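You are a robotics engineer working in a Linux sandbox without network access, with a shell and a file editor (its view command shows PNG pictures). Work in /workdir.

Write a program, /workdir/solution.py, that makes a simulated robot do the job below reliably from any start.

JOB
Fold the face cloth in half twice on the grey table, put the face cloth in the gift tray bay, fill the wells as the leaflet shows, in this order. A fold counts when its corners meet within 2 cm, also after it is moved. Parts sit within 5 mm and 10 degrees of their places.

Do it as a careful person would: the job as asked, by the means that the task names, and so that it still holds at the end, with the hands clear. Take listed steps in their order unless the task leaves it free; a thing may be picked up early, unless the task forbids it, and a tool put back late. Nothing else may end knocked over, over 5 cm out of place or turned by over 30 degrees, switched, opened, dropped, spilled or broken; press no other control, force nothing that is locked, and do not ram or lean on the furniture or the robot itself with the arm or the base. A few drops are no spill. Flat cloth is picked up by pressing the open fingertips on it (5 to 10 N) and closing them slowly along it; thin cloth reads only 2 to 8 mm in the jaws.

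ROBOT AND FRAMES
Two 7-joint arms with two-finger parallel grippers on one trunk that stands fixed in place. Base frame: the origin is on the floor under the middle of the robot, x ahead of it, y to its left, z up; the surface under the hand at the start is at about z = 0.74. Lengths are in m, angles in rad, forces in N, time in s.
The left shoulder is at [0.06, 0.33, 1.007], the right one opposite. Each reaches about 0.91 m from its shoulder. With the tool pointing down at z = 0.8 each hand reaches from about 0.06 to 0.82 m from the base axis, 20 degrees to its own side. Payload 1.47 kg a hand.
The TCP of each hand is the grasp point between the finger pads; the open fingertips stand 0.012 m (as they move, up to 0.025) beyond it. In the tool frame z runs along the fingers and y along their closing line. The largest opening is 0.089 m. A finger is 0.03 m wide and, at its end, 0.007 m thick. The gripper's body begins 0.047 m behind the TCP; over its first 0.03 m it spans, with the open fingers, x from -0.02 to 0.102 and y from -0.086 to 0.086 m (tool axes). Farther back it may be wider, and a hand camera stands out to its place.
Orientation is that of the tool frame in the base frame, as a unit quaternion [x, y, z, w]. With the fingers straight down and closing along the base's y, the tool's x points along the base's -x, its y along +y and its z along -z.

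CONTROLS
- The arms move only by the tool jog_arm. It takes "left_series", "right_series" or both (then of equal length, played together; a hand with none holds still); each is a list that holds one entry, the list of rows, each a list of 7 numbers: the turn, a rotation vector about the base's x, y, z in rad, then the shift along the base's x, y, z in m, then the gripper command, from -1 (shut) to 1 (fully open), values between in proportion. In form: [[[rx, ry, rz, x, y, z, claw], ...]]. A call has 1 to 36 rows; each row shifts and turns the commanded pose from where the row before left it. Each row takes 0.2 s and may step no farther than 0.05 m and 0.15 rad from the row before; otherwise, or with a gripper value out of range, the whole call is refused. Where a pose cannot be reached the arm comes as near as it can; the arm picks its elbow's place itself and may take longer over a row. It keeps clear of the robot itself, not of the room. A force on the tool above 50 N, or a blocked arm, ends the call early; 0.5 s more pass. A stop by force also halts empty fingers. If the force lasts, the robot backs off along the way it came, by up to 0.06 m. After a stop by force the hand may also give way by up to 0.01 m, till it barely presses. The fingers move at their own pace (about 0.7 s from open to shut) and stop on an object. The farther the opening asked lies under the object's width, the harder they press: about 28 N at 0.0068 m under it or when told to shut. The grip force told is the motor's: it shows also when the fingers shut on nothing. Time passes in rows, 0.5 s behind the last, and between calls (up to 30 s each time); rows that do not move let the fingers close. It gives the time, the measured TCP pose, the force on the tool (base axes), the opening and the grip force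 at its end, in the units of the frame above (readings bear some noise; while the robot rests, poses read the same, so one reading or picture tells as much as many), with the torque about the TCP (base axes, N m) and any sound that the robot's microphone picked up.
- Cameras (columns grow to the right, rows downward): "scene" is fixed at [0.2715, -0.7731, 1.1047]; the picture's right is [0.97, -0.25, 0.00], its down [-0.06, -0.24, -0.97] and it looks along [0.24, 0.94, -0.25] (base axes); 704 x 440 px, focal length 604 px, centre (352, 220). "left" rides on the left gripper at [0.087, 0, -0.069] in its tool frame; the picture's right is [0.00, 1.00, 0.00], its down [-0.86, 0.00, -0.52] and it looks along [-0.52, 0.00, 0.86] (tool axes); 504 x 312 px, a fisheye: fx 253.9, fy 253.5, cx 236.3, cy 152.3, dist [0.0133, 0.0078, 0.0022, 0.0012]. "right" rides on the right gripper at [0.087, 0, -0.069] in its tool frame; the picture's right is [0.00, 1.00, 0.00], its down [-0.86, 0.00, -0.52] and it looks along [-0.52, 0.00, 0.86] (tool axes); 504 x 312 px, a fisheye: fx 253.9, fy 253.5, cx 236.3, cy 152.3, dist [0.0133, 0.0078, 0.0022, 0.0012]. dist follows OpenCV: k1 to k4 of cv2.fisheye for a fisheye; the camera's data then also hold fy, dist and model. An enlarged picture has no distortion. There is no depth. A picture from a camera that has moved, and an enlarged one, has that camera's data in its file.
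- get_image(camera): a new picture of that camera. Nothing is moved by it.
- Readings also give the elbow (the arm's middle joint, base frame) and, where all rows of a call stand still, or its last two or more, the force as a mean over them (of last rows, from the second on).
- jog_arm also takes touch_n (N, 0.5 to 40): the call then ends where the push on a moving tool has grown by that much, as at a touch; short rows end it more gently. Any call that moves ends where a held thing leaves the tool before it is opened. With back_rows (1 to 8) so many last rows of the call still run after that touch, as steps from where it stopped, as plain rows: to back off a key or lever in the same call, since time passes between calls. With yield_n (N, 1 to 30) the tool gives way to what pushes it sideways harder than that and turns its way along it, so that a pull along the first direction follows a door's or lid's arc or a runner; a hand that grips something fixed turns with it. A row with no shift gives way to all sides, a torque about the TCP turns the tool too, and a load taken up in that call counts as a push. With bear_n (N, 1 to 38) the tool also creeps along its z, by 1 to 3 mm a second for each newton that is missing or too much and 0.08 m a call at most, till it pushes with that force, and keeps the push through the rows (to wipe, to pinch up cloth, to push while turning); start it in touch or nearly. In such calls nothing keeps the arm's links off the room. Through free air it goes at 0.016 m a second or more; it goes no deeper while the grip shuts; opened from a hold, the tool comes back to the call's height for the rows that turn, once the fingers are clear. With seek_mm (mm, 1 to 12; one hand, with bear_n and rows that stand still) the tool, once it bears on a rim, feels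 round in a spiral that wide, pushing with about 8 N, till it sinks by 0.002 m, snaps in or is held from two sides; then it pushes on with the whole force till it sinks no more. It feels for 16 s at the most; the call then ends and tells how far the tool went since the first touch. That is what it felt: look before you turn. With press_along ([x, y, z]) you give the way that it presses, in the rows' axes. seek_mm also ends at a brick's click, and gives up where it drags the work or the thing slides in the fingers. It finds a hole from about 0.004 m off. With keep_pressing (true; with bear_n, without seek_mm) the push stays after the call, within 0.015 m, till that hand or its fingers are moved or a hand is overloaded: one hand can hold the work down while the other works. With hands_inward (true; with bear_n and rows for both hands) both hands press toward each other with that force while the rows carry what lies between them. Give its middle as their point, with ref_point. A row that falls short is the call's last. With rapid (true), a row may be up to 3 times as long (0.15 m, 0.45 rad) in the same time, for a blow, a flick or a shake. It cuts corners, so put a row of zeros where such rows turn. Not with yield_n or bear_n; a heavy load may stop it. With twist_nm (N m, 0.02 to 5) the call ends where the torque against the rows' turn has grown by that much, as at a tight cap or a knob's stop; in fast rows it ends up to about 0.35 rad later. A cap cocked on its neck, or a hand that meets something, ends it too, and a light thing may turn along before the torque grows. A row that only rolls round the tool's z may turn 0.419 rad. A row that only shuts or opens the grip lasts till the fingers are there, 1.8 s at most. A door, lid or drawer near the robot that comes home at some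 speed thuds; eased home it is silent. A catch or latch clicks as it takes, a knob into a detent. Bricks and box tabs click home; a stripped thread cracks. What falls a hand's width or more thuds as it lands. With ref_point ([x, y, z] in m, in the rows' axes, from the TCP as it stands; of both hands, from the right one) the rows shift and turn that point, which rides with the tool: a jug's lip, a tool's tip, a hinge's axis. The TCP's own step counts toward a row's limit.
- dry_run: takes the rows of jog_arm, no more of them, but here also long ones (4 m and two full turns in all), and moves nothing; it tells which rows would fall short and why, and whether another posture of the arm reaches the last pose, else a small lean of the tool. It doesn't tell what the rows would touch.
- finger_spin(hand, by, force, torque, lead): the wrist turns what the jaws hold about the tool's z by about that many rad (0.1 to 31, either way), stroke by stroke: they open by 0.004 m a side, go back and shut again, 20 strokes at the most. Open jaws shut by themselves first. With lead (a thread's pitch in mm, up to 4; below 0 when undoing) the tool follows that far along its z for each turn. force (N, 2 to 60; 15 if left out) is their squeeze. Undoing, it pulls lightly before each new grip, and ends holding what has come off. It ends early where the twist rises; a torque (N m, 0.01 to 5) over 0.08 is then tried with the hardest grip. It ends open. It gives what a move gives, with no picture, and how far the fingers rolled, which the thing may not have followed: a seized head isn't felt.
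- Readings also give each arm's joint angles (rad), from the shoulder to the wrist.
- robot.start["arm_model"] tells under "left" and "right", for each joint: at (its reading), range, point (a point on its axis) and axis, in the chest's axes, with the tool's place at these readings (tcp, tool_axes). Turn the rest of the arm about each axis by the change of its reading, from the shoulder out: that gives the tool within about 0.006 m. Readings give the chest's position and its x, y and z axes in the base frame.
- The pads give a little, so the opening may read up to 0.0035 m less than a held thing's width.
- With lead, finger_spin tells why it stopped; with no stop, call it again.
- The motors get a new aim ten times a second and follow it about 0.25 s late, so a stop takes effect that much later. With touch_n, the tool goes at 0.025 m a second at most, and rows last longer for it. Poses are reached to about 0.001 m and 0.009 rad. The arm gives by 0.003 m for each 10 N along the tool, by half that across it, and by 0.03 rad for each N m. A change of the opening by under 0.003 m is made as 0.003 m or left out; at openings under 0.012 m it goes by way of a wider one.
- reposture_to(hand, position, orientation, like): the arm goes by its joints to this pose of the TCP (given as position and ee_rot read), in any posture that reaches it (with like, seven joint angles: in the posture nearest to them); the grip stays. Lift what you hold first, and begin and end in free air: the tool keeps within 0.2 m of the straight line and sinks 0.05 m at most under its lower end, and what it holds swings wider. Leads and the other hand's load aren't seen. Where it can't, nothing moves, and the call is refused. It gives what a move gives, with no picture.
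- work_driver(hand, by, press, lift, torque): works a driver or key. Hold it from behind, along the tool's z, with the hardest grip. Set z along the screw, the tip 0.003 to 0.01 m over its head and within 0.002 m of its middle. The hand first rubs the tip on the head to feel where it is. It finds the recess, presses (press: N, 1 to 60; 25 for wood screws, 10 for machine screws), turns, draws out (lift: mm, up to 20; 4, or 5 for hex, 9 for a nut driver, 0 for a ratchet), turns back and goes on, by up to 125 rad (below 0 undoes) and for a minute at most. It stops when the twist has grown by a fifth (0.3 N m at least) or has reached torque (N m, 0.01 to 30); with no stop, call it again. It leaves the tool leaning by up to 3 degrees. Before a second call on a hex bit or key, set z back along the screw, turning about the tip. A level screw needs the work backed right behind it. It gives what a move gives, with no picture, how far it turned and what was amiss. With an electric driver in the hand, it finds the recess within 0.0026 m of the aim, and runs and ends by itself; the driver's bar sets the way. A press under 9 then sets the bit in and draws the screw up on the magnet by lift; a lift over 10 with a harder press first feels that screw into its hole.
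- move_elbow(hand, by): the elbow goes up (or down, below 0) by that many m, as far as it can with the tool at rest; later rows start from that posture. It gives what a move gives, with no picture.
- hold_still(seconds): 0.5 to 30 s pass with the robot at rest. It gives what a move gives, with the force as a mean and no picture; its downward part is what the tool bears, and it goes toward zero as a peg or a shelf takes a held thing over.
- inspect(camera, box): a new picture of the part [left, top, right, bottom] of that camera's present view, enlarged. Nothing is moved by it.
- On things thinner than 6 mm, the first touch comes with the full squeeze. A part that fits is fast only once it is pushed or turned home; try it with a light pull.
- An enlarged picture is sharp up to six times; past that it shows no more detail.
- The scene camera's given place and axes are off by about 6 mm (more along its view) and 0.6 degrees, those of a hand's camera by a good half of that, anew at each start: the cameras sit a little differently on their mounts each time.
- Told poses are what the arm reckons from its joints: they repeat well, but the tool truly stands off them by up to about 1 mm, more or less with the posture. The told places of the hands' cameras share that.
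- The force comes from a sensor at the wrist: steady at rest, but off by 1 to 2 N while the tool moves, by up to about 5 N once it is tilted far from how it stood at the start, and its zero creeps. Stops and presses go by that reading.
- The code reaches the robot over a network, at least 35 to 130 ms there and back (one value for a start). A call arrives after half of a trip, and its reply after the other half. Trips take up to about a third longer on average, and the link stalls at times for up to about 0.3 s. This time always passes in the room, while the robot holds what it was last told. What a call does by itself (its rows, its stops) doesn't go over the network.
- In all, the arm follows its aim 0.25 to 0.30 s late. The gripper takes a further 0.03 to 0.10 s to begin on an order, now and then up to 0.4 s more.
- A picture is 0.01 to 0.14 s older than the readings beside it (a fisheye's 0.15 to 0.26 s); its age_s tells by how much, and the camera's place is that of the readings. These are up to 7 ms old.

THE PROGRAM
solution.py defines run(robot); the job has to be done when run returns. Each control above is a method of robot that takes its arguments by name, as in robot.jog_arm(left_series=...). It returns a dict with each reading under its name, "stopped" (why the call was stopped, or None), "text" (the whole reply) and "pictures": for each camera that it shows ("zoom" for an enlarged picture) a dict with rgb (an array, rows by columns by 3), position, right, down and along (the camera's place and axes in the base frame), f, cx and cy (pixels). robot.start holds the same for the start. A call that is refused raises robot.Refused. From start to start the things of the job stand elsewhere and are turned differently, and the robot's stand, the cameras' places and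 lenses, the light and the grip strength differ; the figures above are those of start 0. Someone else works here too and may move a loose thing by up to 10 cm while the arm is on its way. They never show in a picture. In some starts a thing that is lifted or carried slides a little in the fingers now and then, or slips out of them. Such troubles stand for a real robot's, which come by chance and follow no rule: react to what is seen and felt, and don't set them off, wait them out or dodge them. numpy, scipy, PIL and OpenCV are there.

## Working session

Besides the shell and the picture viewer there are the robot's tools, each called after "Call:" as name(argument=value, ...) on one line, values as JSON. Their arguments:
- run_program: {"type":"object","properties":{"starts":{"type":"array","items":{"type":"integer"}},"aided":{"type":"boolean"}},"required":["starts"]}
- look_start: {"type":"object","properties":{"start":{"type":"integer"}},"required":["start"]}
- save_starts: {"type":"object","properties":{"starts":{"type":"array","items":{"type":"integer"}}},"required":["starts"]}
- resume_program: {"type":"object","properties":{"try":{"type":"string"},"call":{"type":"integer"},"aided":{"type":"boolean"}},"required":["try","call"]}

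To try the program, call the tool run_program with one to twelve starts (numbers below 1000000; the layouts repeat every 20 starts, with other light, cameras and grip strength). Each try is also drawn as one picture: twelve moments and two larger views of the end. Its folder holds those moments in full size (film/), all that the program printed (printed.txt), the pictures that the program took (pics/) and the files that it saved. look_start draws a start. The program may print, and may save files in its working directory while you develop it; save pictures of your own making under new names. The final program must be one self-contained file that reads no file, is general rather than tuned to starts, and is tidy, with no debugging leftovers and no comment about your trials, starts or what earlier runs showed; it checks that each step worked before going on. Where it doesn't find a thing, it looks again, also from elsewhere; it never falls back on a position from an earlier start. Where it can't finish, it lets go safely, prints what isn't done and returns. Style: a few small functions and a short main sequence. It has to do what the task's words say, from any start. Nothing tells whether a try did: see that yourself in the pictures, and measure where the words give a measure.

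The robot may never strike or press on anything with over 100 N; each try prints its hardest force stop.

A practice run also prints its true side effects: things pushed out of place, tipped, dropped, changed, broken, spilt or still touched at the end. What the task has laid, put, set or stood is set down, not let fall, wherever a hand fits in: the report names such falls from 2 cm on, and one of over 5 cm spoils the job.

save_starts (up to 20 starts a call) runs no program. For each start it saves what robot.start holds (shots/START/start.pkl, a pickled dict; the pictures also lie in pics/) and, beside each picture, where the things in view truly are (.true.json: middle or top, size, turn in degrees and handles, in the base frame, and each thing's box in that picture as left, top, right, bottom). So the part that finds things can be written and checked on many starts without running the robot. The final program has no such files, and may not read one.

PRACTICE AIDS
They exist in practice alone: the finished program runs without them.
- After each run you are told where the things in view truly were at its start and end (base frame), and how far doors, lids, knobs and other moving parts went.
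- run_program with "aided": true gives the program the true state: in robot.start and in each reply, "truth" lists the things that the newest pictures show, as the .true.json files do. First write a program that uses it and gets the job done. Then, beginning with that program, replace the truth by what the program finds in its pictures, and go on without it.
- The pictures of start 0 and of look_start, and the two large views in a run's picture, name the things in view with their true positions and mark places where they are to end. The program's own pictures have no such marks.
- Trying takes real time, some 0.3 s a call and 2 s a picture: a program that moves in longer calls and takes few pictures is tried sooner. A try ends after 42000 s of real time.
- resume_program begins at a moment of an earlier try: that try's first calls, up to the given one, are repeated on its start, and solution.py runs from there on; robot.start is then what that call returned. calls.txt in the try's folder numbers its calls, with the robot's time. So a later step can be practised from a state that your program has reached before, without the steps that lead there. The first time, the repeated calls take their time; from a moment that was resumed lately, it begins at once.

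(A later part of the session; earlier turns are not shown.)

```bash
cd /workdir; cat src/e_parts.py src/z_main.py; cat dev.py
```

```text
# ---------------------------------------------------------------- moving the parts

def finger_points(turn, opening):
    """Points on the fingers, from the middle of their tips."""
    return [[x, side * (opening / 2 + out * (0.007 + 0.45 * up)), -up]
            for x in (-0.015, 0, 0.015) for side in (-1, 1) for out in (0, 1) for up in np.arange(0, 0.07, 0.015)] @ turn.T


def grip_height(shape, turn):
    """How high above its foot the fingertips take a part: by its top, and so that they will clear the foam."""
    return max(shape.height - 0.0135, FOAM - FLOOR + 0.0025 + 0.015 * turn[2, 0])


def load_points(shape, turn):
    """Points on the fingers and on the rim of their part as low as it can slide in them, from the middle of its foot."""
    tips = grip_height(shape, turn)
    return np.r_[tips * UP + finger_points(turn, shape.width), rims(shape.width / 2, 0)[:12] + (tips - shape.height) * UP]


def best_facing(scene, part, lean, opening):
    """The facing that reaches a part and leaves the fingers most room beside the other parts and the tray."""
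    def merit(facing):
        turn, shape = tool(facing, lean), SHAPES[part.kind]
        room = scene.room(at_height(part.at, TABLE + grip_height(shape, turn)) + finger_points(turn, opening), part)
        reached = in_reach("right", tips_at(part.at, TABLE + shape.height + 0.01, turn), turn)
        return reached + min(room, 0.012) - 3e-5 * abs(facing)
    return max(range(-70, 121, 10), key=merit)


def sight_part(scene, part, facing):
    """Where a part stands exactly, seen from straight above; None if it is not there."""
    shape = SHAPES[part.kind]
    top = TABLE + shape.height
    picture = scene.arms.look("right", at_height(part.at, top), facing, CLOSE, 0.06)
    xy = grid(part.at, 0.045)
    if shape is SOAP:
        seen = peaks(roundness([picture], xy, top, shape.top), xy, 0.3)
    else:
        seen = [p.at for p in find_parts([picture], xy, 0.3) if p.kind == part.kind]
    for at in seen:
        if dist(at, part.at) < 0.012:
            exact = circle(picture, at, top - 0.012 * (shape is VIAL), shape.width / 2 - 0.7 * MM * (shape is SOAP))
            return at if exact is None else exact
    return None


def holds(arms, shape):
    return 0.55 * shape.width < arms.width("right") < shape.width + 0.004


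def pick(scene, part, lean):
    """Takes a part with the right hand. Gives the place of its foot in the tool frame, or None."""
    arms, shape = scene.arms, SHAPES[part.kind]
    opening = arms.asked["right"] = shape.width + 0.014
    facing = best_facing(scene, part, lean, opening)
    turn = tool(facing, lean)
    at = sight_part(scene, part, facing)
    scene.parts = [p for p in scene.parts if p is not part]
    if at is None:
        return None
    tips = at_height(at + 0.006 * turn[2, 0] * toward(facing), TABLE + grip_height(shape, turn))
    grasp = tips - turn[:, 2] * tip_length(shape.width)
    above = Via(at_height(grasp[:2], TABLE + 0.125), turn)
    arms.travel(right=above)
    arms.move({"right": [Via(grasp + 0.024 * UP), Via()]})
    if not arms.move({"right": [Via(grasp, turn)]}, touch_n=4):
        arms.move({"right": [Via(grasp, turn, 0.0), Via()]})
        if holds(arms, shape):
            tcp, turn = arms.pose("right")
            return (at_height(at, TABLE) - tcp) @ turn * [1, 0, 1]
    arms.move({"right": [Via(opening=opening), above]})
    scene.lost = at
    return None


def foot_at(foot, xy, z, turn):
    return Via(at_height(xy, z) - turn @ foot, turn)


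def foot_place(arms, foot):
    tcp, turn = arms.pose("right")
    return tcp + turn @ foot


def low_route(scene, points, start, end):
    """The lowest way past all else for a load; `points` are on the load and the fingers, a set for each step."""
    share = np.linspace(0, 1, len(points))[:, None]
    routes = []
    for bend in np.arange(-0.1, 0.11, 0.02):
        for skew in (0.6, 1, 1.7):
            line = start + share * (end - start) + bend * np.sin(np.pi * share ** skew) * toward(heading(end - start) + 90)
            tops = [np.where(beside < 0.008, top, TABLE) for beside, top in scene.obstacles(line[:, None] + points[..., :2])]
            z = maximum_filter1d((np.max(tops, 0) - points[..., 2]).max(1), 3) + 0.003
            cost = dist(line[1:], line[:-1]) @ (z[1:] - TABLE + 0.02) + (line[1:-1, 0] < scene.edge + 0.05).sum() * MM
            routes.append((cost, np.c_[line, z]))
    return min(routes, key=lambda route: route[0])[1]


def follow(scene, shape, foot, way):
    """Moves the held part along a way. Tells whether it is still held; if not, notes where it was lost."""
    arms, end = scene.arms, way[-1]
    stopped = arms.move({"right": [*way, Via()]}, step=0.03)
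    if not stopped and not arms.arrived("right", end):
        arms.travel(right=Via(end.tcp + 0.08 * UP, end.turn))
        stopped = arms.move({"right": [end, Via()]}, step=0.03)
    if stopped or not holds(arms, shape):
        scene.lost = foot_place(arms, foot)[:2]
        return False
    return True


def turns_to(arms, turn, count):
    return [tool(*angles) for angles in np.linspace(facing_and_lean(arms.pose("right")[1]), facing_and_lean(turn), count)]


def carry(scene, shape, foot, xy, turn):
    """Brings the held part low over xy, where a slip does least harm. Tells whether it is still held."""
    start = foot_place(scene.arms, foot)[:2]
    turns = turns_to(scene.arms, turn, 5 + int(dist(start, xy) / 0.022))
    route = low_route(scene, np.array([load_points(shape, t) for t in turns]), start, xy)
    return follow(scene, shape, foot, [foot_at(foot, place[:2], place[2], t) for place, t in zip([route[0], *route], [turns[0], *turns])])


def let_go(arms, shape):
    tcp, _ = arms.pose("right")
    arms.move({"right": [Via(opening=shape.width + 0.007), Via(), Via(at_height(tcp[:2], TABLE + 0.12))]})


def free_spot(scene, kind, near, lean, zone=None):
    """A roomy place for a part, out of a zone and not far from `near`; and the facing with which to set it down there."""
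    xy = grid((scene.edge + 0.1, scene.tray[1] + 0.17), (0.065, 0.26))[::4, ::4].reshape(-1, 2)
    room = np.min([beside for beside, _ in scene.obstacles(xy)], 0)
    usable = (dist(xy, SHOULDER["right"][:2]) < 0.68 + 0.004 * lean) & (zone is None or zone(xy, SHAPES[kind]) > 0.006)
    spot = xy[(usable + np.minimum(room, 0.045) - 0.03 * dist(xy, near)).argmax()]
    return spot, best_facing(scene, Part(kind, spot), lean, SHAPES[kind].width + 0.007)


def set_down(scene, kind, foot, zone=None):
    """Stands the held part on a free spot of the table. Tells whether it got there."""
    arms, shape = scene.arms, SHAPES[kind]
    lean = facing_and_lean(arms.pose("right")[1])[1]
    xy, facing = free_spot(scene, kind, foot_place(arms, foot)[:2], lean, zone)
    arrived = carry(scene, shape, foot, xy, tool(facing, lean))
    if arrived:
        arms.move({"right": [foot_at(foot, xy, TABLE - 0.006, tool(facing, lean))]}, touch_n=3)
        scene.parts.append(Part(kind, xy))
    let_go(arms, shape)
    return arrived


def in_way(scene, zone):
    """The parts within a zone. A zone is a function that tells how far out of it a shape stands at some places."""
    return [part for part in scene.parts if zone(part.at, SHAPES[part.kind]) < 0]


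def clear_away(scene, zone):
    """Moves the parts out of a zone. Tells whether all went well."""
    for part in sorted(in_way(scene, zone), key=lambda part: part.at[1]):
        foot = pick(scene, part, max(10, least_lean("right", part.at, TABLE + 0.03, outward("right", part.at))))
        if foot is None or not set_down(scene, part.kind, foot, zone):
            return False
    return True


def sight_well(scene, well, facing):
    """Where an empty well lies exactly, after bringing the tray's place up to date; None if it is not seen there."""
    picture = scene.arms.look("right", at_height(on_tray(scene.tray, well.at), FOAM), facing, CLOSE, 0.13)
    tray = find_tray(picture, scene.tray, 0.025, scene.filled)
    if tray is None:
        return None
    scene.tray = tray
    return circle(picture, on_tray(tray, well.at), *well_circle(well, False))


def lower(arms, foot, xy, turn):
    """Lowers the held part over a place on the tray till it rests. Gives the height of its foot."""
    over = foot_at(foot, xy, FOAM + 0.016, turn)
    arms.move({"right": [Via(at_height(arms.pose("right")[0][:2], over.tcp[2])), over, Via()]}, step=0.02)
    tcp, turn = arms.pose("right")
    over = tcp + at_height(xy - foot_place(arms, foot)[:2], -0.002)
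    arms.move({"right": [Via(over, turn), Via(over - (FOAM + 0.016 - FLOOR) * UP)]}, touch_n=3)
    if foot_place(arms, foot)[2] > FLOOR + 0.004:
        arms.move({"right": [Via()] * 4}, bear_n=5, press_along=[0, 0, -1])
    return foot_place(arms, foot)[2]


def insert(arms, shape, foot, xy, turn):
    """Tries the held part on a well's middle and round it, till it sinks below where it meets the rim. Tells whether it is in."""
    rim = FOAM
    for shift in (0, *0.003 * toward(np.array([0, 180, 60, 240, 120, 300])), 0):
        height = lower(arms, foot, xy + shift, turn)
        rim = max(rim, height)
        if height < rim - 0.007 or not holds(arms, shape):
            return holds(arms, shape)
    return False


def fill(scene, well):
    """One attempt to bring a part into its well. Tells whether it is in."""
    arms, facing = scene.arms, (scene.tray[2] + 90) % 180 - 90
    parts = [p for p in scene.parts if p.kind == well.kind]
    xy = sight_well(scene, well, facing) if parts else None
    if xy is None:
        return False
    part = min(parts, key=lambda p: dist(p.at, xy))
    lean = max(least_lean("right", xy, FLOOR + 0.03, facing),
               least_lean("right", part.at, TABLE + 0.03, outward("right", part.at)))
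    foot = pick(scene, part, lean)
    if foot is None:
        return False
    arrived = carry(scene, well.shape, foot, xy, tool(facing, lean))
    inside = arrived and insert(arms, well.shape, foot, xy, tool(facing, lean))
    if arrived and not inside and holds(arms, well.shape):
        set_down(scene, well.kind, foot)
    else:
        let_go(arms, well.shape)
    scene.filled += [well] * inside
    return inside


# ---------------------------------------------------------------- the job

PATIENCE = 2400  # s; after that no more is spent on mishaps


def let_go_safely(arms):
    """Lowers what the hands hold till it rests, opens them and lifts them clear."""
    for hand in SHOULDER:
        if arms.asked[hand] == 0:
            arms.move({hand: [Via(at_height(arms.pose(hand)[0][:2], TABLE + 0.035))]}, touch_n=3)
            release(arms, [hand], max(0.04, arms.width(hand) + 0.01))
    for hand in SHOULDER:
        tcp, _ = arms.pose(hand)
        arms.move({hand: [Via(at_height(tcp[:2], max(tcp[2], TABLE + 0.2)))]})
    arms.move({hand: [arms.halfway(hand, REST[hand]), REST[hand]] for hand in SHOULDER})


def attempt(arms, step, *arguments):
    """Runs a step. If it runs into trouble, says so, lets go safely and gives None."""
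    try:
        return step(*arguments)
    except (Trouble, arms.robot.Refused) as trouble:
        print(f"{step.__name__}: {trouble}")
        let_go_safely(arms)
        return None


def fill_wells(scene):
    """Fills the wells in the leaflet's order, tidying up after each mishap, and checks them all at the end."""
    failures = dict.fromkeys(WELLS, 0)
    for _ in range(3):
        for well in WELLS:
            while well not in scene.filled and failures[well] < 5 and not attempt(scene.arms, fill, scene, well):
                failures[well] += 1
                if scene.arms.now["time"] < PATIENCE:
                    attempt(scene.arms, tidy_up, scene)
        attempt(scene.arms, scene.note_wells)
        if len(scene.filled) == len(WELLS):
            return


def run(robot):
    arms = Arms(robot)
    scene = attempt(arms, Scene, arms) or attempt(arms, Scene, arms)
    if scene is None:
        return print("Not done: nothing was begun, as the table could not be surveyed.")
    if not any(attempt(arms, cloth_into_bay, scene) for _ in range(2)):
        print("Not done: the face cloth does not lie folded in the bay.")
    fill_wells(scene)
    for well in WELLS:
        if well not in scene.filled:
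            print(f"Not done: a well lacks its part ({well.kind}).")
    let_go_safely(arms)
"""logging wrappers for development"""
import os,time,pickle,functools,numpy as np
np.set_printoptions(suppress=True,linewidth=200,precision=4)
def log(*a):
    with open('log.txt','a') as f: print(*a,file=f)
def start_no(): return int(os.getcwd().split('start')[-1].split('_')[0])
class Cap(Exception): pass
class Spy:
    def __init__(s,r): s._r=r; s.start=r.start; s.Refused=r.Refused; s.t=0; s.n=0; s.truth=r.start.get('truth'); s.known={}; s.shots=[]; s.cap=1200
    def true(s,name): return [t for t in s.truth or [] if name in t['name']]
    def __getattr__(s,n):
        def f(**k):
            if s.t>s.cap: raise Cap()
            t=time.time(); r=getattr(s._r,n)(**k); s.t=r.get('time',s.t); s.n+=1
            if 'truth' in r and r['pictures']: s.truth=r['truth']
            keep=[l for l in r['text'].split('\n') if not any(x in l for x in('chest','elbow','joint','torque','ee_rot')) or 'reach' in l or 'stop' in l]
            with open('texts.txt','a') as g: print(s.n,n,'real %.1f'%(time.time()-t),{a:(len(b[0]) if 'series' in a else b) for a,b in k.items()},' | '.join(keep),file=g)
            for l in r['text'].split('\n'):
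                if 'out of reach' in l: log('   !!',s.n,l[:170])
            return r
        return f
def fmt(x):
    if isinstance(x,np.ndarray): return str(np.round(x,4)) if x.size<13 else 'arr'
    if isinstance(x,(tuple,list)): return '('+','.join(fmt(y) for y in x[:12])+')'
    if isinstance(x,float): return '%.4f'%x
    if isinstance(x,dict): return 'dict'
    return str(x) if isinstance(x,(str,int,bool,np.bool_,type(None))) else '.'
def trace(P,spy,names,args=True):
    for n in names.split():
        def w(f,n=n):
            @functools.wraps(f)
            def g(*a,**k):
                r=f(*a,**k); log('%d t=%.1f'%(spy.n,spy.t),n,fmt([x for x in a if fmt(x) not in('.','dict')]) if args else '','->',fmt(r)); return r
            return g
        setattr(P,n,w(getattr(P,n)))
def keep_pictures(P,spy):
    f=P.Arms.picture
    def g(self,hand,point,radius):
        p=f(self,hand,point,radius); q=dict(p,rgb=np.clip(p['rgb'],0,400).astype(np.float16),point=np.array(point))
        pickle.dump((q,spy.truth,{k:v for k,v in self.now.items() if k not in('pictures','truth','text')}),open('pic_%03d.pkl'%spy.n,'wb')); return p
    P.Arms.picture=g
def cloth_truth(spy):
    t=spy.true('face cloth'); return np.array(t[0]['own_corners']) if t else None
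def cstr(spy,O):
    c=cloth_truth(spy)
    if c is None: return 'none'
    c=np.rint((c-[*O,.74])*1000).astype(int); t=spy.true('face cloth')[0]
    d=c[:,None]-c[None]; sp=np.linalg.norm(d[...,:2],axis=2).max()
    if sp<90:
        m=np.rint(c[:,:2].mean(0)).astype(int)
        return 'at %d,%d: '%tuple(m)+' '.join('%d,%d,%d'%tuple(q-[*m,0]) for q in c)+' SPREAD %d/%d open %.2f top %d'%(sp,np.linalg.norm(d,axis=2).max(),t['lies_open'],(t['top_z']-.74)*1000)
    return ' '.join('%d,%d,%d'%tuple(q) for q in c)+' open %.2f top %d'%(t['lies_open'],(t['top_z']-.74)*1000)
def watch_cloth(P,spy):
    """truth of the corners at each picture, and a scene picture after each move with cloth in a hand"""
    import cv2
    O=np.array([t for t in spy.start['truth'] if t['name']=='grey table'][0]['top'][:2]); spy.O=O; spy.on=False; spy.both=False
    f=P.Arms.picture
    def g(self,hand,point,radius):
        p=f(self,hand,point,radius)
        if spy.on: log('   pic',spy.n,hand,cstr(spy,O))
        return p
    P.Arms.picture=g
    m=P.Arms.move
    def h(self,ways,*a,**k):
        r=m(self,ways,*a,**k)
        if spy.on and any(self.asked[x]==0 for x in ways) and (len(ways)==1 or spy.both):
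            w=' '.join('%s w%.1f tip%s'%(x[0],self.width(x)*1000,np.rint((self.pose(x)[0]+self.pose(x)[1][:,2]*.0245-[*O,.74])*1000).astype(int)) for x in ways)
            zoom(P,spy,self.pose(list(ways)[0])[0])
            log('   mv',spy.n,'t%.1f'%spy.t,w,'|',cstr(spy,O),'STOP' if r else '')
        return r
    P.Arms.move=h
def watch_parts(P,spy):
    """true place of the held part against the program's idea, just before it goes in"""
    f=P.insert
    def g(arms,foot,xy,turn):
        spy.get_image(camera='right'); b=P.foot_place(arms,foot)
        c=[t for t in spy.truth if any(k in t['name'] for k in('guest','vial','balm'))]
        if c:
            t=min(c,key=lambda t:np.linalg.norm(np.array(t['centre'])-b-[0,0,.02]))
            log('   held',t['name'],np.round((np.array(t['centre'])-[0,0,t['size'][2]/2]-b)*1000,1),'tilt',t['tilt'])
        t0=spy.t; r=f(arms,foot,xy,turn); log('%d t=%.1f insert %s took %.1f foot z %.1f'%(spy.n,spy.t,r,spy.t-t0,(P.foot_place(arms,foot)[2]-.744)*1000)); return r
    P.insert=g

def zoom(P,spy,p,half=0.13):
    import cv2
    c=spy.start['pictures']['scene']; c=dict(c,axes=P.camera_axes(c),position=np.array(c['position']))
    p=np.array([p[0],p[1],(p[2]+.74)/2]); uv=P.pixels(c,p); h=c['f']*half/np.linalg.norm(p-c['position'])
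    H,W=c['rgb'].shape[:2]; box=np.clip([uv[0]-h,uv[1]-.75*h,uv[0]+h,uv[1]+.75*h],0,[W,H,W,H])
    try: im=spy.inspect(camera='scene',box=[int(v) for v in box])['pictures']['zoom']['rgb']
    except Exception: im=spy.get_image(camera='scene')['pictures']['scene']['rgb']
    cv2.imwrite('sc_%03d.jpg'%spy.n,im[:,:,::-1])

def kind_of(n): return 'vial' if 'vial' in n else 'balm' if 'balm' in n else n.split()[0] if 'guest' in n else None
def nearest(spy,kind,xy):
    c=[t for t in spy.truth or [] if kind_of(t['name'])==kind]
    return min(c,key=lambda t:np.linalg.norm(np.array(t['centre'][:2])-xy[:2])) if c else None
def sstr(P,spy,s):
    if s is None: return 'None'
    t=nearest(spy,s.kind,s.middle)
    out='%s at %s tilt %d head %d'%(s.kind,np.rint((s.middle-[0,0,.74])*1000).astype(int),np.degrees(np.arccos(np.clip(s.axis[2],-1,1))),P.heading(s.axis))
    return out+(' | true tilt %d yaw %d err %s'%(t['tilt'],t['yaw'],np.rint((s.middle-t['centre'])*1000).astype(int)) if t else ' | no truth')
def watch_strays(P,spy):
    def wrap(n,show):
        f=getattr(P,n)
        @functools.wraps(f)
        def g(*a,**k):
            n0=spy.n; r=f(*a,**k); log('%d-%d t=%.0f %s'%(n0,spy.n,spy.t,n),show(r,*a)); return r
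        setattr(P,n,g)
    def fit(r,sc,kind,near):
        pickle.dump((kind,near,sc.standing()),open('fit_%03d.pkl'%spy.n,'wb')); return '%.2f '%r[1]+sstr(P,spy,r[0])
    wrap('sight_stray',fit)
    wrap('settled',lambda r,*a:sstr(P,spy,r))
    wrap('move_aside',lambda r,sc,s,c,*pl:'%s %s'%(fmt(r),'TURN' if pl else 'free'))
    wrap('grip',lambda r,arms,*a:'%s w%.1f %s'%(fmt(r),arms.width('right')*1000,P.facing_and_lean(arms.pose('right')[1]).round()))
    wrap('tip_over',lambda r,sc,s,f:'facing %d'%f)
    wrap('set_down',lambda r,sc,k,*a:'%s %s %s'%(k,r,fmt(sc.parts[-1].at) if r else ''))
    wrap('tidy_up',lambda r,sc:'filled %d missing %s'%(len(sc.filled),sc.missing()))
    wrap('fill',lambda r,sc,w:'%s %s'%(w.kind,r))
    fo=P.follow
    def follow(scene,shape,foot,way):
        t0=spy.t; r=fo(scene,shape,foot,way); arms=scene.arms; b=P.foot_place(arms,foot)
        if not r:
            log('LOST',spy.n,'h%d'%(shape.height*1000),'after %.1f of %d rows'%(spy.t-t0,len(way)),'at',np.rint((b-[*spy.O,.74])*1000).astype(int),'w%.1f'%(arms.width('right')*1000),str(arms.now['stopped'])[:70])
            spy.hold_still(seconds=1); spy.get_image(camera='right')
        elif spy.held: spy.get_image(camera='right')
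        c=[t for t in spy.truth or [] if kind_of(t['name']) and abs(t['size'][2]-shape.height)<.001]
        if c and (spy.held or not r):
            t=min(c,key=lambda t:np.linalg.norm(np.array(t['centre'])-b-[0,0,shape.height/2])); e=(np.array(t['centre'])-[0,0,shape.height/2]-b)*1000
            if not r or abs(e).max()>2.5 or t['tilt']>2: log('   part',kind_of(t['name']),np.rint(e).astype(int),'tilt',t['tilt'])
        return r
    P.follow=follow; spy.held=False
    P.print=lambda *a:log('PRINT',spy.n,*a)
    init=P.Scene.__init__
    def start(self,arms): spy.scene=self; init(self,arms)
    P.Scene.__init__=start
    f=P.Scene.note_wells
    def note_wells(self):
        b=set(self.filled); f(self); a=set(self.filled); spy.scene=self
        if a!=b: log('%d note_wells lost %s gained %s'%(spy.n,[w.kind for w in b-a],[w.kind for w in a-b]))
    P.Scene.note_wells=note_wells
    r=P.Arms.reposture
    def rp(self,hand,via): log('REPOSTURE',spy.n,hand); r(self,hand,via)
    P.Arms.reposture=rp
def report(P,spy):
    spy.cap=1e9; spy.scene.note_tray()
    tr=[t for t in spy.truth or [] if t['name']=='gift tray']
    if not tr: return log('no tray in view')
    a=tr[0]['yaw']-90; a=(a+90)%180-90; tray=np.r_[np.array(tr[0]['centre'][:2])-.0715*P.toward(a+90),a]; out=[]
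    for w in P.WELLS:
        xy=P.on_tray(tray,w.at); t=nearest(spy,w.kind,xy)
        out.append('%s %s'%(w.kind[:3],'?' if t is None else '%d/%d/%d'%(P.dist(t['centre'][:2],xy)*1000,t['foot_top_z'][0]*1000-744,t['tilt'])))
    log('END t=%.0f'%spy.t,' '.join(out))
def induce(P,spy,s,soaps=2,tall=3):
    """practice only: let some parts fall on their way"""
    rng=np.random.default_rng(s); todo=set([*rng.choice(6,soaps,False),*6+rng.choice(5,tall,False)]); fill,follow=P.fill,P.follow; on=[False]
    @functools.wraps(fill)
    def f(scene,well):
        i=P.WELLS.index(well); on[0]=i in todo; todo.discard(i)
        try: return fill(scene,well)
        finally: on[0]=False
    def g(scene,shape,foot,way):
        if not on[0]: return follow(scene,shape,foot,way)
        on[0]=False; k=int(rng.integers(2,len(way)+1)); gap=shape.width+.014
        if k>=len(way)-1: way=way+[way[-1]._replace(tcp=way[-1].tcp+P.at_height(rng.normal(0,.005,2),0)),P.Via(),P.Via(opening=gap),P.Via()]
        else: way=way[:k]+[way[k]._replace(opening=gap),way[k+1]]
        scene.arms.move({'right':way},step=.03); scene.lost=P.foot_place(scene.arms,foot)[:2]; log('DROP',spy.n,k,fmt(P.foot_place(scene.arms,foot))); return False
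    P.fill,P.follow=f,g
```

```bash
cd /workdir; cat src/e_stray.py
```

```text
# ---------------------------------------------------------------- seeing a part that fell

Stray = namedtuple("Stray", "kind middle axis")  # the axis runs from the foot to the top


def kind_map(picture, kind, known):
    """Per pixel: the colour's logarithm, and whether it is that of such a part's body and of its cap; nan on known parts."""
    hue, saturation, brightness = cv2.split(cv2.cvtColor(np.nan_to_num(picture["rgb"]), cv2.COLOR_RGB2HSV))
    table = np.percentile(brightness[saturation < 0.2], 65)
    body = cap = (saturation < 0.2) & (brightness > min(1.2 * table, (table + 230) / 2))
    if kind == "vial":
        body, cap = 0.7 * body + (is_brown(hue, saturation, brightness) & (saturation > 0.6)), brightness < 0.55 * table
    elif kind != "balm":
        body = cap = is_soap(kind, hue, saturation)
    layers = np.dstack([np.log(picture["rgb"] + 10), body, cap]).astype(np.float32)
    layers[np.isnan(picture["rgb"][..., 0])] = np.nan
    bodies = [at_height(at, (TABLE + top) / 2) + rims(radius + 2 * MM, top - TABLE) for at, radius, top in known]
    return without(dict(picture, rgb=layers), bodies)


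def read(picture, points):
    """What a picture holds at points in space; nan outside it."""
    uv, (rows, columns) = np.rint(pixels(picture, points)).astype(int), picture["rgb"].shape[:2]
    inside = (uv >= 0).all(-1) & (uv < [columns, rows]).all(-1)
    return np.where(inside[..., None], picture["rgb"][uv[..., 1] % rows, uv[..., 0] % columns], np.nan)


def likeness(maps, shape, middles, axes, slack):
    """For many poses of a part, how well (up to 1) its outline and colours agree with the pictures."""
    levels = np.r_[np.tile(np.linspace(0.05, 0.95, 8), 2), np.zeros(5), np.ones(5)][:, None]
    arc = np.radians([30, 60, 90, 120, 150])
    around = np.r_[np.zeros(8), np.full(8, np.pi), -arc, arc][:, None]
    radii, scores = np.where(levels < 0.76, shape.width / 2, shape.top), []
    for picture in maps:
        sight = middles - picture["position"]
        side = unit(np.cross(axes, sight))
        outer = np.cross(side, axes) * -np.sign((axes * sight).sum(-1, keepdims=True))
        spokes = np.cos(around) * side[:, None] + np.sin(around) * outer[:, None]
        core, inner, beyond = (read(picture, middles[:, None] + (levels - 0.5) * (shape.height + 2 * grown) * axes[:, None]
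                                    + (radii + grown) * spokes) for grown in (-6 * MM, -slack, slack))
        colour = np.where(levels[:, 0] < 0.76, core[..., 3], core[..., 4]) * (1 - 0.7 * beyond[..., 3])
        edge = dist(inner[..., :3], beyond[..., :3])
        scores.append(np.nan_to_num(colour * (edge + 0.05) / (edge + 0.3), nan=0.2).mean(1))
    return np.mean(scores, 0)


def half_height(shape, axes):
    """How far a part reaches below its middle."""
    return abs(axes[..., 2]) * shape.height / 2 + dist(axes[..., :2], 0) * shape.width / 2


def fit_stray(pictures, kind, near, known):
    """The pose of a part that lies anyhow within 0.1 of a place, off the `known` parts; and how well it fits."""
    shape, maps, chance = SHAPES[kind], [kind_map(picture, kind, known) for picture in pictures], np.random.default_rng(0)
    middles = np.vstack([at_height(grid(near, 0.1)[::3, ::3], TABLE + z).reshape(-1, 3) for z in np.arange(0.009, 0.07, 0.005)])
    shown = np.array([read(picture, middles)[:, 3] for picture in maps])
    middles = middles[((shown > 0).sum(0) >= 2) & ~(shown == 0).any(0)]
    if not len(middles):
        return None, 0
    middles, axes = chance.choice(middles, 3000), chance.normal(size=(3000, 3))
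    for spread in np.geomspace(0.5, 0.02, 14):
        axes = unit(axes)
        middles[:, 2] = np.maximum(middles[:, 2], TABLE + half_height(shape, axes))
        scores = likeness(maps, shape, middles, axes, (1 + 5 * spread) * MM)
        best = np.argsort(-scores)[:100]
        stray = Stray(kind, middles[best[0]], axes[best[0]])
        middles, axes = (np.tile(kept[best], (12, 1)) + np.r_[np.zeros((100, 3)), chance.normal(0, size * spread, (1100, 3))]
                         for kept, size in ((middles, 0.014), (axes, 0.8)))
        axes[-200:] *= -1
    return stray, scores.max()


def sight_stray(scene, kind, spot):
    """A part near a spot that is not among the known ones, and how well it shows. Tall ones may stand, also on the foam."""
    pictures, shape, known = scene.all_round(spot), SHAPES[kind], scene.standing()
    for ground in (TABLE, FOAM) if shape is not SOAP else ():
        for part in find_parts(pictures, grid(spot, 0.11), ground=ground):
            if part.kind == kind and all(dist(part.at, at) > 0.012 for at, _, _ in known):
                return Stray(kind, at_height(part.at, ground + shape.height / 2), UP), 1
    return fit_stray(pictures, kind, spot, known)


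def find_stray(scene, kind, near):
    """Looks for a part that is astray round a place, then further and further from it. None if there is none."""
    scene.arms.asked["right"] = OPEN
    spots = [np.array([x, scene.tray[1] + y]) for x in scene.edge + np.array([0.08, 0.22, 0.36]) for y in (-0.16, 0, 0.16, 0.32)]
    for spot in [near, *sorted(spots, key=lambda spot: dist(spot, near))]:
        stray, score = sight_stray(scene, kind, spot)
        if score > 0.35 and dist(stray.middle[:2], spot) > 0.06:
            stray, score = sight_stray(scene, kind, stray.middle[:2])
        if score > (0.53 if SHAPES[kind] is SOAP else 0.45):
            return stray
    return None


def shows_boss(picture, xy):
    """Whether the soap at a place shows the raised middle of its top side."""
    return roundness([picture], grid(xy, 0.03), TABLE + SOAP.height, 0.0075)[26:35, 26:35].max() > 0.25


def cap_side(picture, middle, axis):
    """1 if a lying balm's cap lies toward `axis`, else -1: the cap's edge shows as a thin dark line."""
    strip = grid((0, 0), (0.024, 0.005))
    light = colours(picture, middle[:2] + strip[..., :1] * axis[:2] + strip[..., 1:] * toward(heading(axis) + 90), TABLE + BALM.width)
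    line = np.median(cv2.morphologyEx(light.mean(2), cv2.MORPH_BLACKHAT, np.ones((5, 1))), 1)
    return 1 if line[-12:-3].max() > line[3:12].max() else -1


def settled(scene, stray):
    """The exact pose of a part that stands or lies on the bare table; None if it leans or rests on something."""
    shape = SHAPES[stray.kind]
    axis = UP * np.sign(stray.axis[2]) if abs(stray.axis[2]) > 0.7 else unit(stray.axis * [1, 1, 0])
    middle = at_height(stray.middle[:2], TABLE + half_height(shape, axis))
    if off_tray(scene.tray, middle[:2]) < shape.width / 2 or axis @ stray.axis < 0.85 or stray.middle[2] > middle[2] + 0.01:
        return None
    picture = scene.arms.look("right", middle + half_height(shape, axis) * UP, 20, 0.17, 0.05)
    if shape is SOAP and axis[2]:
        if circle(picture, middle[:2], TABLE + shape.height, shape.width / 2 - 0.7 * MM) is None:
            return None
        axis = UP if shows_boss(picture, middle[:2]) else -UP
    elif shape is BALM:
        axis = UP if axis[2] else axis * cap_side(picture, middle, axis)
    return Stray(stray.kind, middle, axis)


# ---------------------------------------------------------------- putting a fallen part right

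TURNING_LEANS = np.linspace(-30, 60, 7)


def turning_points(facing):
    """The low points that hand, camera and part sweep in tipping the part over, from its place on the table."""
    body = [[x, y, -back] for x in np.arange(-0.03, 0.12, 0.028) for y in np.arange(-0.07, 0.08, 0.02)
            for back in np.arange(0.07, 0.18, 0.025) if x < 0.04 or abs(y) < 0.04]
    turns = [tool(facing, lean) for lean in TURNING_LEANS]
    points = np.vstack([np.r_[finger_points(turn, 0.055), body @ turn.T] for turn in turns] + [rims(0.012, 0.08, tool(facing)[:, 0])])
    return points[points[:, 2] < 0.07] + 0.012 * UP


def turning_reach(xy, facing):
    turns = [tool(facing, lean) for lean in TURNING_LEANS[[0, -1]]]
    return all(in_reach("right", tips_at(xy, TABLE, turn), turn, 0.02) for turn in turns)


def turning_facing(scene, stray):
    """A facing with which a part can be tipped over where it lies, or None."""
    xy = stray.middle[:2]
    facings = (90, 75, 105) if stray.axis[2] else [heading(stray.axis) % 180]
    return next((facing for facing in facings if abs(facing - 90) < 40 and xy[0] > scene.edge + 0.04 and turning_reach(xy, facing)
                 and scene.room(at_height(xy, TABLE) + turning_points(facing)) > 0.004), None)


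def turning_place(scene):
    """The place for tipping a part over with the fewest others in the way, and the zone that has to be clear for it."""
    points = turning_points(90)
    swept = {shape.height: KDTree(points[points[:, 2] < shape.height + 0.01, :2]) for shape in SHAPES.values()}

    def zone(place):
        return lambda xy, shape: swept[shape.height].query(xy - place)[0] - shape.width / 2 - 0.012

    places = grid((scene.edge + 0.085, scene.tray[1] + 0.05), (0.025, 0.12))[::12, ::12].reshape(-1, 2)
    place = min(places, key=lambda at: len(in_way(scene, zone(at))) + 9 * (not turning_reach(at, 90)) - at[0])
    return place, zone(place)


def reach_down(arms, shape, tips, turn):
    """Brings the open fingers round a part with their tips at a point, or as low as they get."""
    opening, grasp = shape.width + 0.018, tips - turn[:, 2] * tip_length(shape.width)
    arms.travel(right=Via(at_height(grasp[:2], TABLE + 0.14), turn, opening))
    arms.move({"right": [Via(at_height(grasp[:2], max(grasp[2] + 0.04, TABLE + 0.1)), turn), Via()]})
    if arms.move({"right": [Via(grasp, turn)]}, touch_n=3):
        arms.move({"right": [Via(arms.pose("right")[0] + (MM + tip_length(shape.width) - tip_length(opening)) * UP)]})


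def grip(arms, shape, middle):
    """Closes the fingers on a part. Gives its middle in the tool frame, or None."""
    arms.move({"right": [Via(opening=0.0), Via()]})
    tcp, turn = arms.pose("right")
    return (middle - tcp) @ turn * [1, 0, 1] if holds(arms, shape) else None


def best_hold(scene, stray, chance):
    """The place of the fingertips and the turn that take a part across its axis with much room; not always the same."""
    shape, upright = SHAPES[stray.kind], abs(stray.axis[2]) > 0.75
    depth = 0.003 if shape is SOAP else 0.0 if upright else shape.width / 2 + 0.003

    def hold(facing, shift):
        turn = tool(facing, min(least_lean("right", stray.middle[:2], TABLE + 0.03, facing), 30))
        turn = within_reach("right", Via(tips_at(stray.middle[:2], TABLE + 0.02, turn), turn), stray.middle).turn
        tips = stray.middle + shift * stray.axis + 0.015 * turn[2, 0] * at_height(toward(facing), 1)
        room = scene.room(tips + finger_points(turn, shape.width + 0.018))
        merit = min(room, 0.006) - 0.1 * abs(shift) - 0.02 * turn[2, 2] - 2e-5 * abs(facing - 40) + 0.002 * chance.random()
        return merit, tips - depth * UP, turn

    facings = range(-70, 121, 10) if upright else [f for f in heading(stray.axis) + np.arange(-360, 361, 180) if -70 < f < 130]
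    shifts = (0,) if upright or shape is SOAP else (-0.02, -0.01, 0, 0.01 * (shape is BALM))
    return max((hold(facing, shift) for facing in facings for shift in shifts), key=lambda way: way[0])[1:]


def move_aside(scene, stray, chance, place=None):
    """Takes a part as it lies and lays it on the turning place, or else on a free spot. Gives where it is let go."""
    arms, shape = scene.arms, SHAPES[stray.kind]
    tips, turn = best_hold(scene, stray, chance)
    facing, lean = facing_and_lean(turn)
    if shape is not SOAP:
        slope = np.degrees(np.arctan2(stray.axis[2], stray.axis[:2] @ toward(facing)))
        lean = np.clip(lean - ((slope + 45) % 90 - 45), -20, 50)
    xy, facing = free_spot(scene, stray.kind, stray.middle[:2], lean) if place is None else (place, 90)
    reach_down(arms, shape, tips, turn)
    middle = grip(arms, shape, stray.middle)
    if middle is not None:
        turns = turns_to(arms, tool(facing, lean), 8 + int(dist(xy, stray.middle[:2]) / 0.022))
        load = np.r_[finger_points(turn, shape.width) + tips - stray.middle, rims(shape.width / 2, shape.height, stray.axis)] @ turn
        route = low_route(scene, np.array([load @ t.T for t in turns]), stray.middle[:2], xy)
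        way = [foot_at(middle, at[:2], at[2] + 0.012, t) for at, t in zip(route, turns)]
        if follow(scene, shape, middle, [Via(arms.pose("right")[0] + 0.02 * UP)] + way):
            arms.move({"right": [foot_at(middle, xy, TABLE, turns[-1])]}, touch_n=3)
    let_go(arms, shape)
    return stray.middle[:2] if middle is None else foot_place(arms, middle)[:2]


def tip_over(scene, stray, facing):
    """Stands a part up by quarter turns about the closing line. Between two of them it rests within the loose fingers."""
    arms, shape, xy = scene.arms, SHAPES[stray.kind], stray.middle[:2]
    way = 1 if stray.axis[2] or stray.axis[:2] @ toward(facing) > 0 else -1
    turns, ahead = [tool(facing, lean) for lean in TURNING_LEANS[::way]], way * at_height(toward(facing), 0)
    heights = [half_height(shape, axis) for axis in ((-UP, ahead, UP) if stray.axis[2] else (ahead, UP))]
    for stroke, (before, after) in enumerate(zip(heights, heights[1:])):
        below, behind = np.minimum(np.array([before, after]) - 0.002 - 0.015 * abs(np.array(turns)[[0, -1], 2, 0]), 0.01)
        tips = at_height(xy, TABLE + before - below) - behind * ahead
        if stroke == 0:
            reach_down(arms, shape, tips, turns[0])
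        else:
            back = [Via(tips_at(tips[:2], TABLE + 0.003, turn, shape.width), turn) for turn in turns[::-1]]
            arms.move({"right": [Via(opening=shape.width + 0.008), Via(), *back, Via()]})
        middle = grip(arms, shape, at_height(xy, TABLE + before))
        if middle is None:
            break
        arc = [foot_at(middle, xy, TABLE + 0.007 + before * np.cos(angle) + after * np.sin(angle), turn)
               for angle, turn in zip(np.linspace(0, np.pi / 2, len(turns)), turns)]
        if not follow(scene, shape, middle, arc):
            break
        arms.move({"right": [Via(arc[-1].tcp - 0.012 * UP, arc[-1].turn)]}, touch_n=2)
    let_go(arms, shape)


def stand_up(scene, kind, near):
    """Finds a part that is astray and takes the step that is due, till it stands upright on the table."""
    chance = np.random.default_rng(int(scene.arms.now["time"]))
    for _ in range(8):
        stray = find_stray(scene, kind, near)
        if stray is None:
            return
        near, level = stray.middle[:2], settled(scene, stray)
        facing, (place, zone) = level and turning_facing(scene, level), turning_place(scene)
        if level and level.axis[2] > 0:
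            return scene.parts.append(Part(kind, level.middle[:2]))
        if facing:
            tip_over(scene, level, facing)
        elif not level and abs(stray.axis[2]) > 0.75:
            near = move_aside(scene, stray, chance)
        elif not in_way(scene, zone):
            near = move_aside(scene, level or stray, chance, place)
        else:
            scene.fallen = [stray]
            cleared, scene.fallen = clear_away(scene, zone), []
            if not cleared:
                return


def tidy_up(scene):
    """Looks at everything afresh, and at soaps in new places closely. Parts astray are found and stood on the table."""
    known = scene.parts
    scene.note_tray()
    scene.note_wells()
    scene.note_parts(scene.overview())
    for part in scene.parts:
        if SHAPES[part.kind] is SOAP and all(part.kind != old.kind or dist(part.at, old.at) > 0.012 for old in known):
            level = settled(scene, Stray(part.kind, at_height(part.at, TABLE), UP))
            if level is None or level.axis[2] < 0:
                scene.parts, scene.lost = [p for p in scene.parts if p is not part], part.at
    for kind in scene.missing():
        stand_up(scene, kind, scene.front if scene.lost is None else scene.lost)
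```

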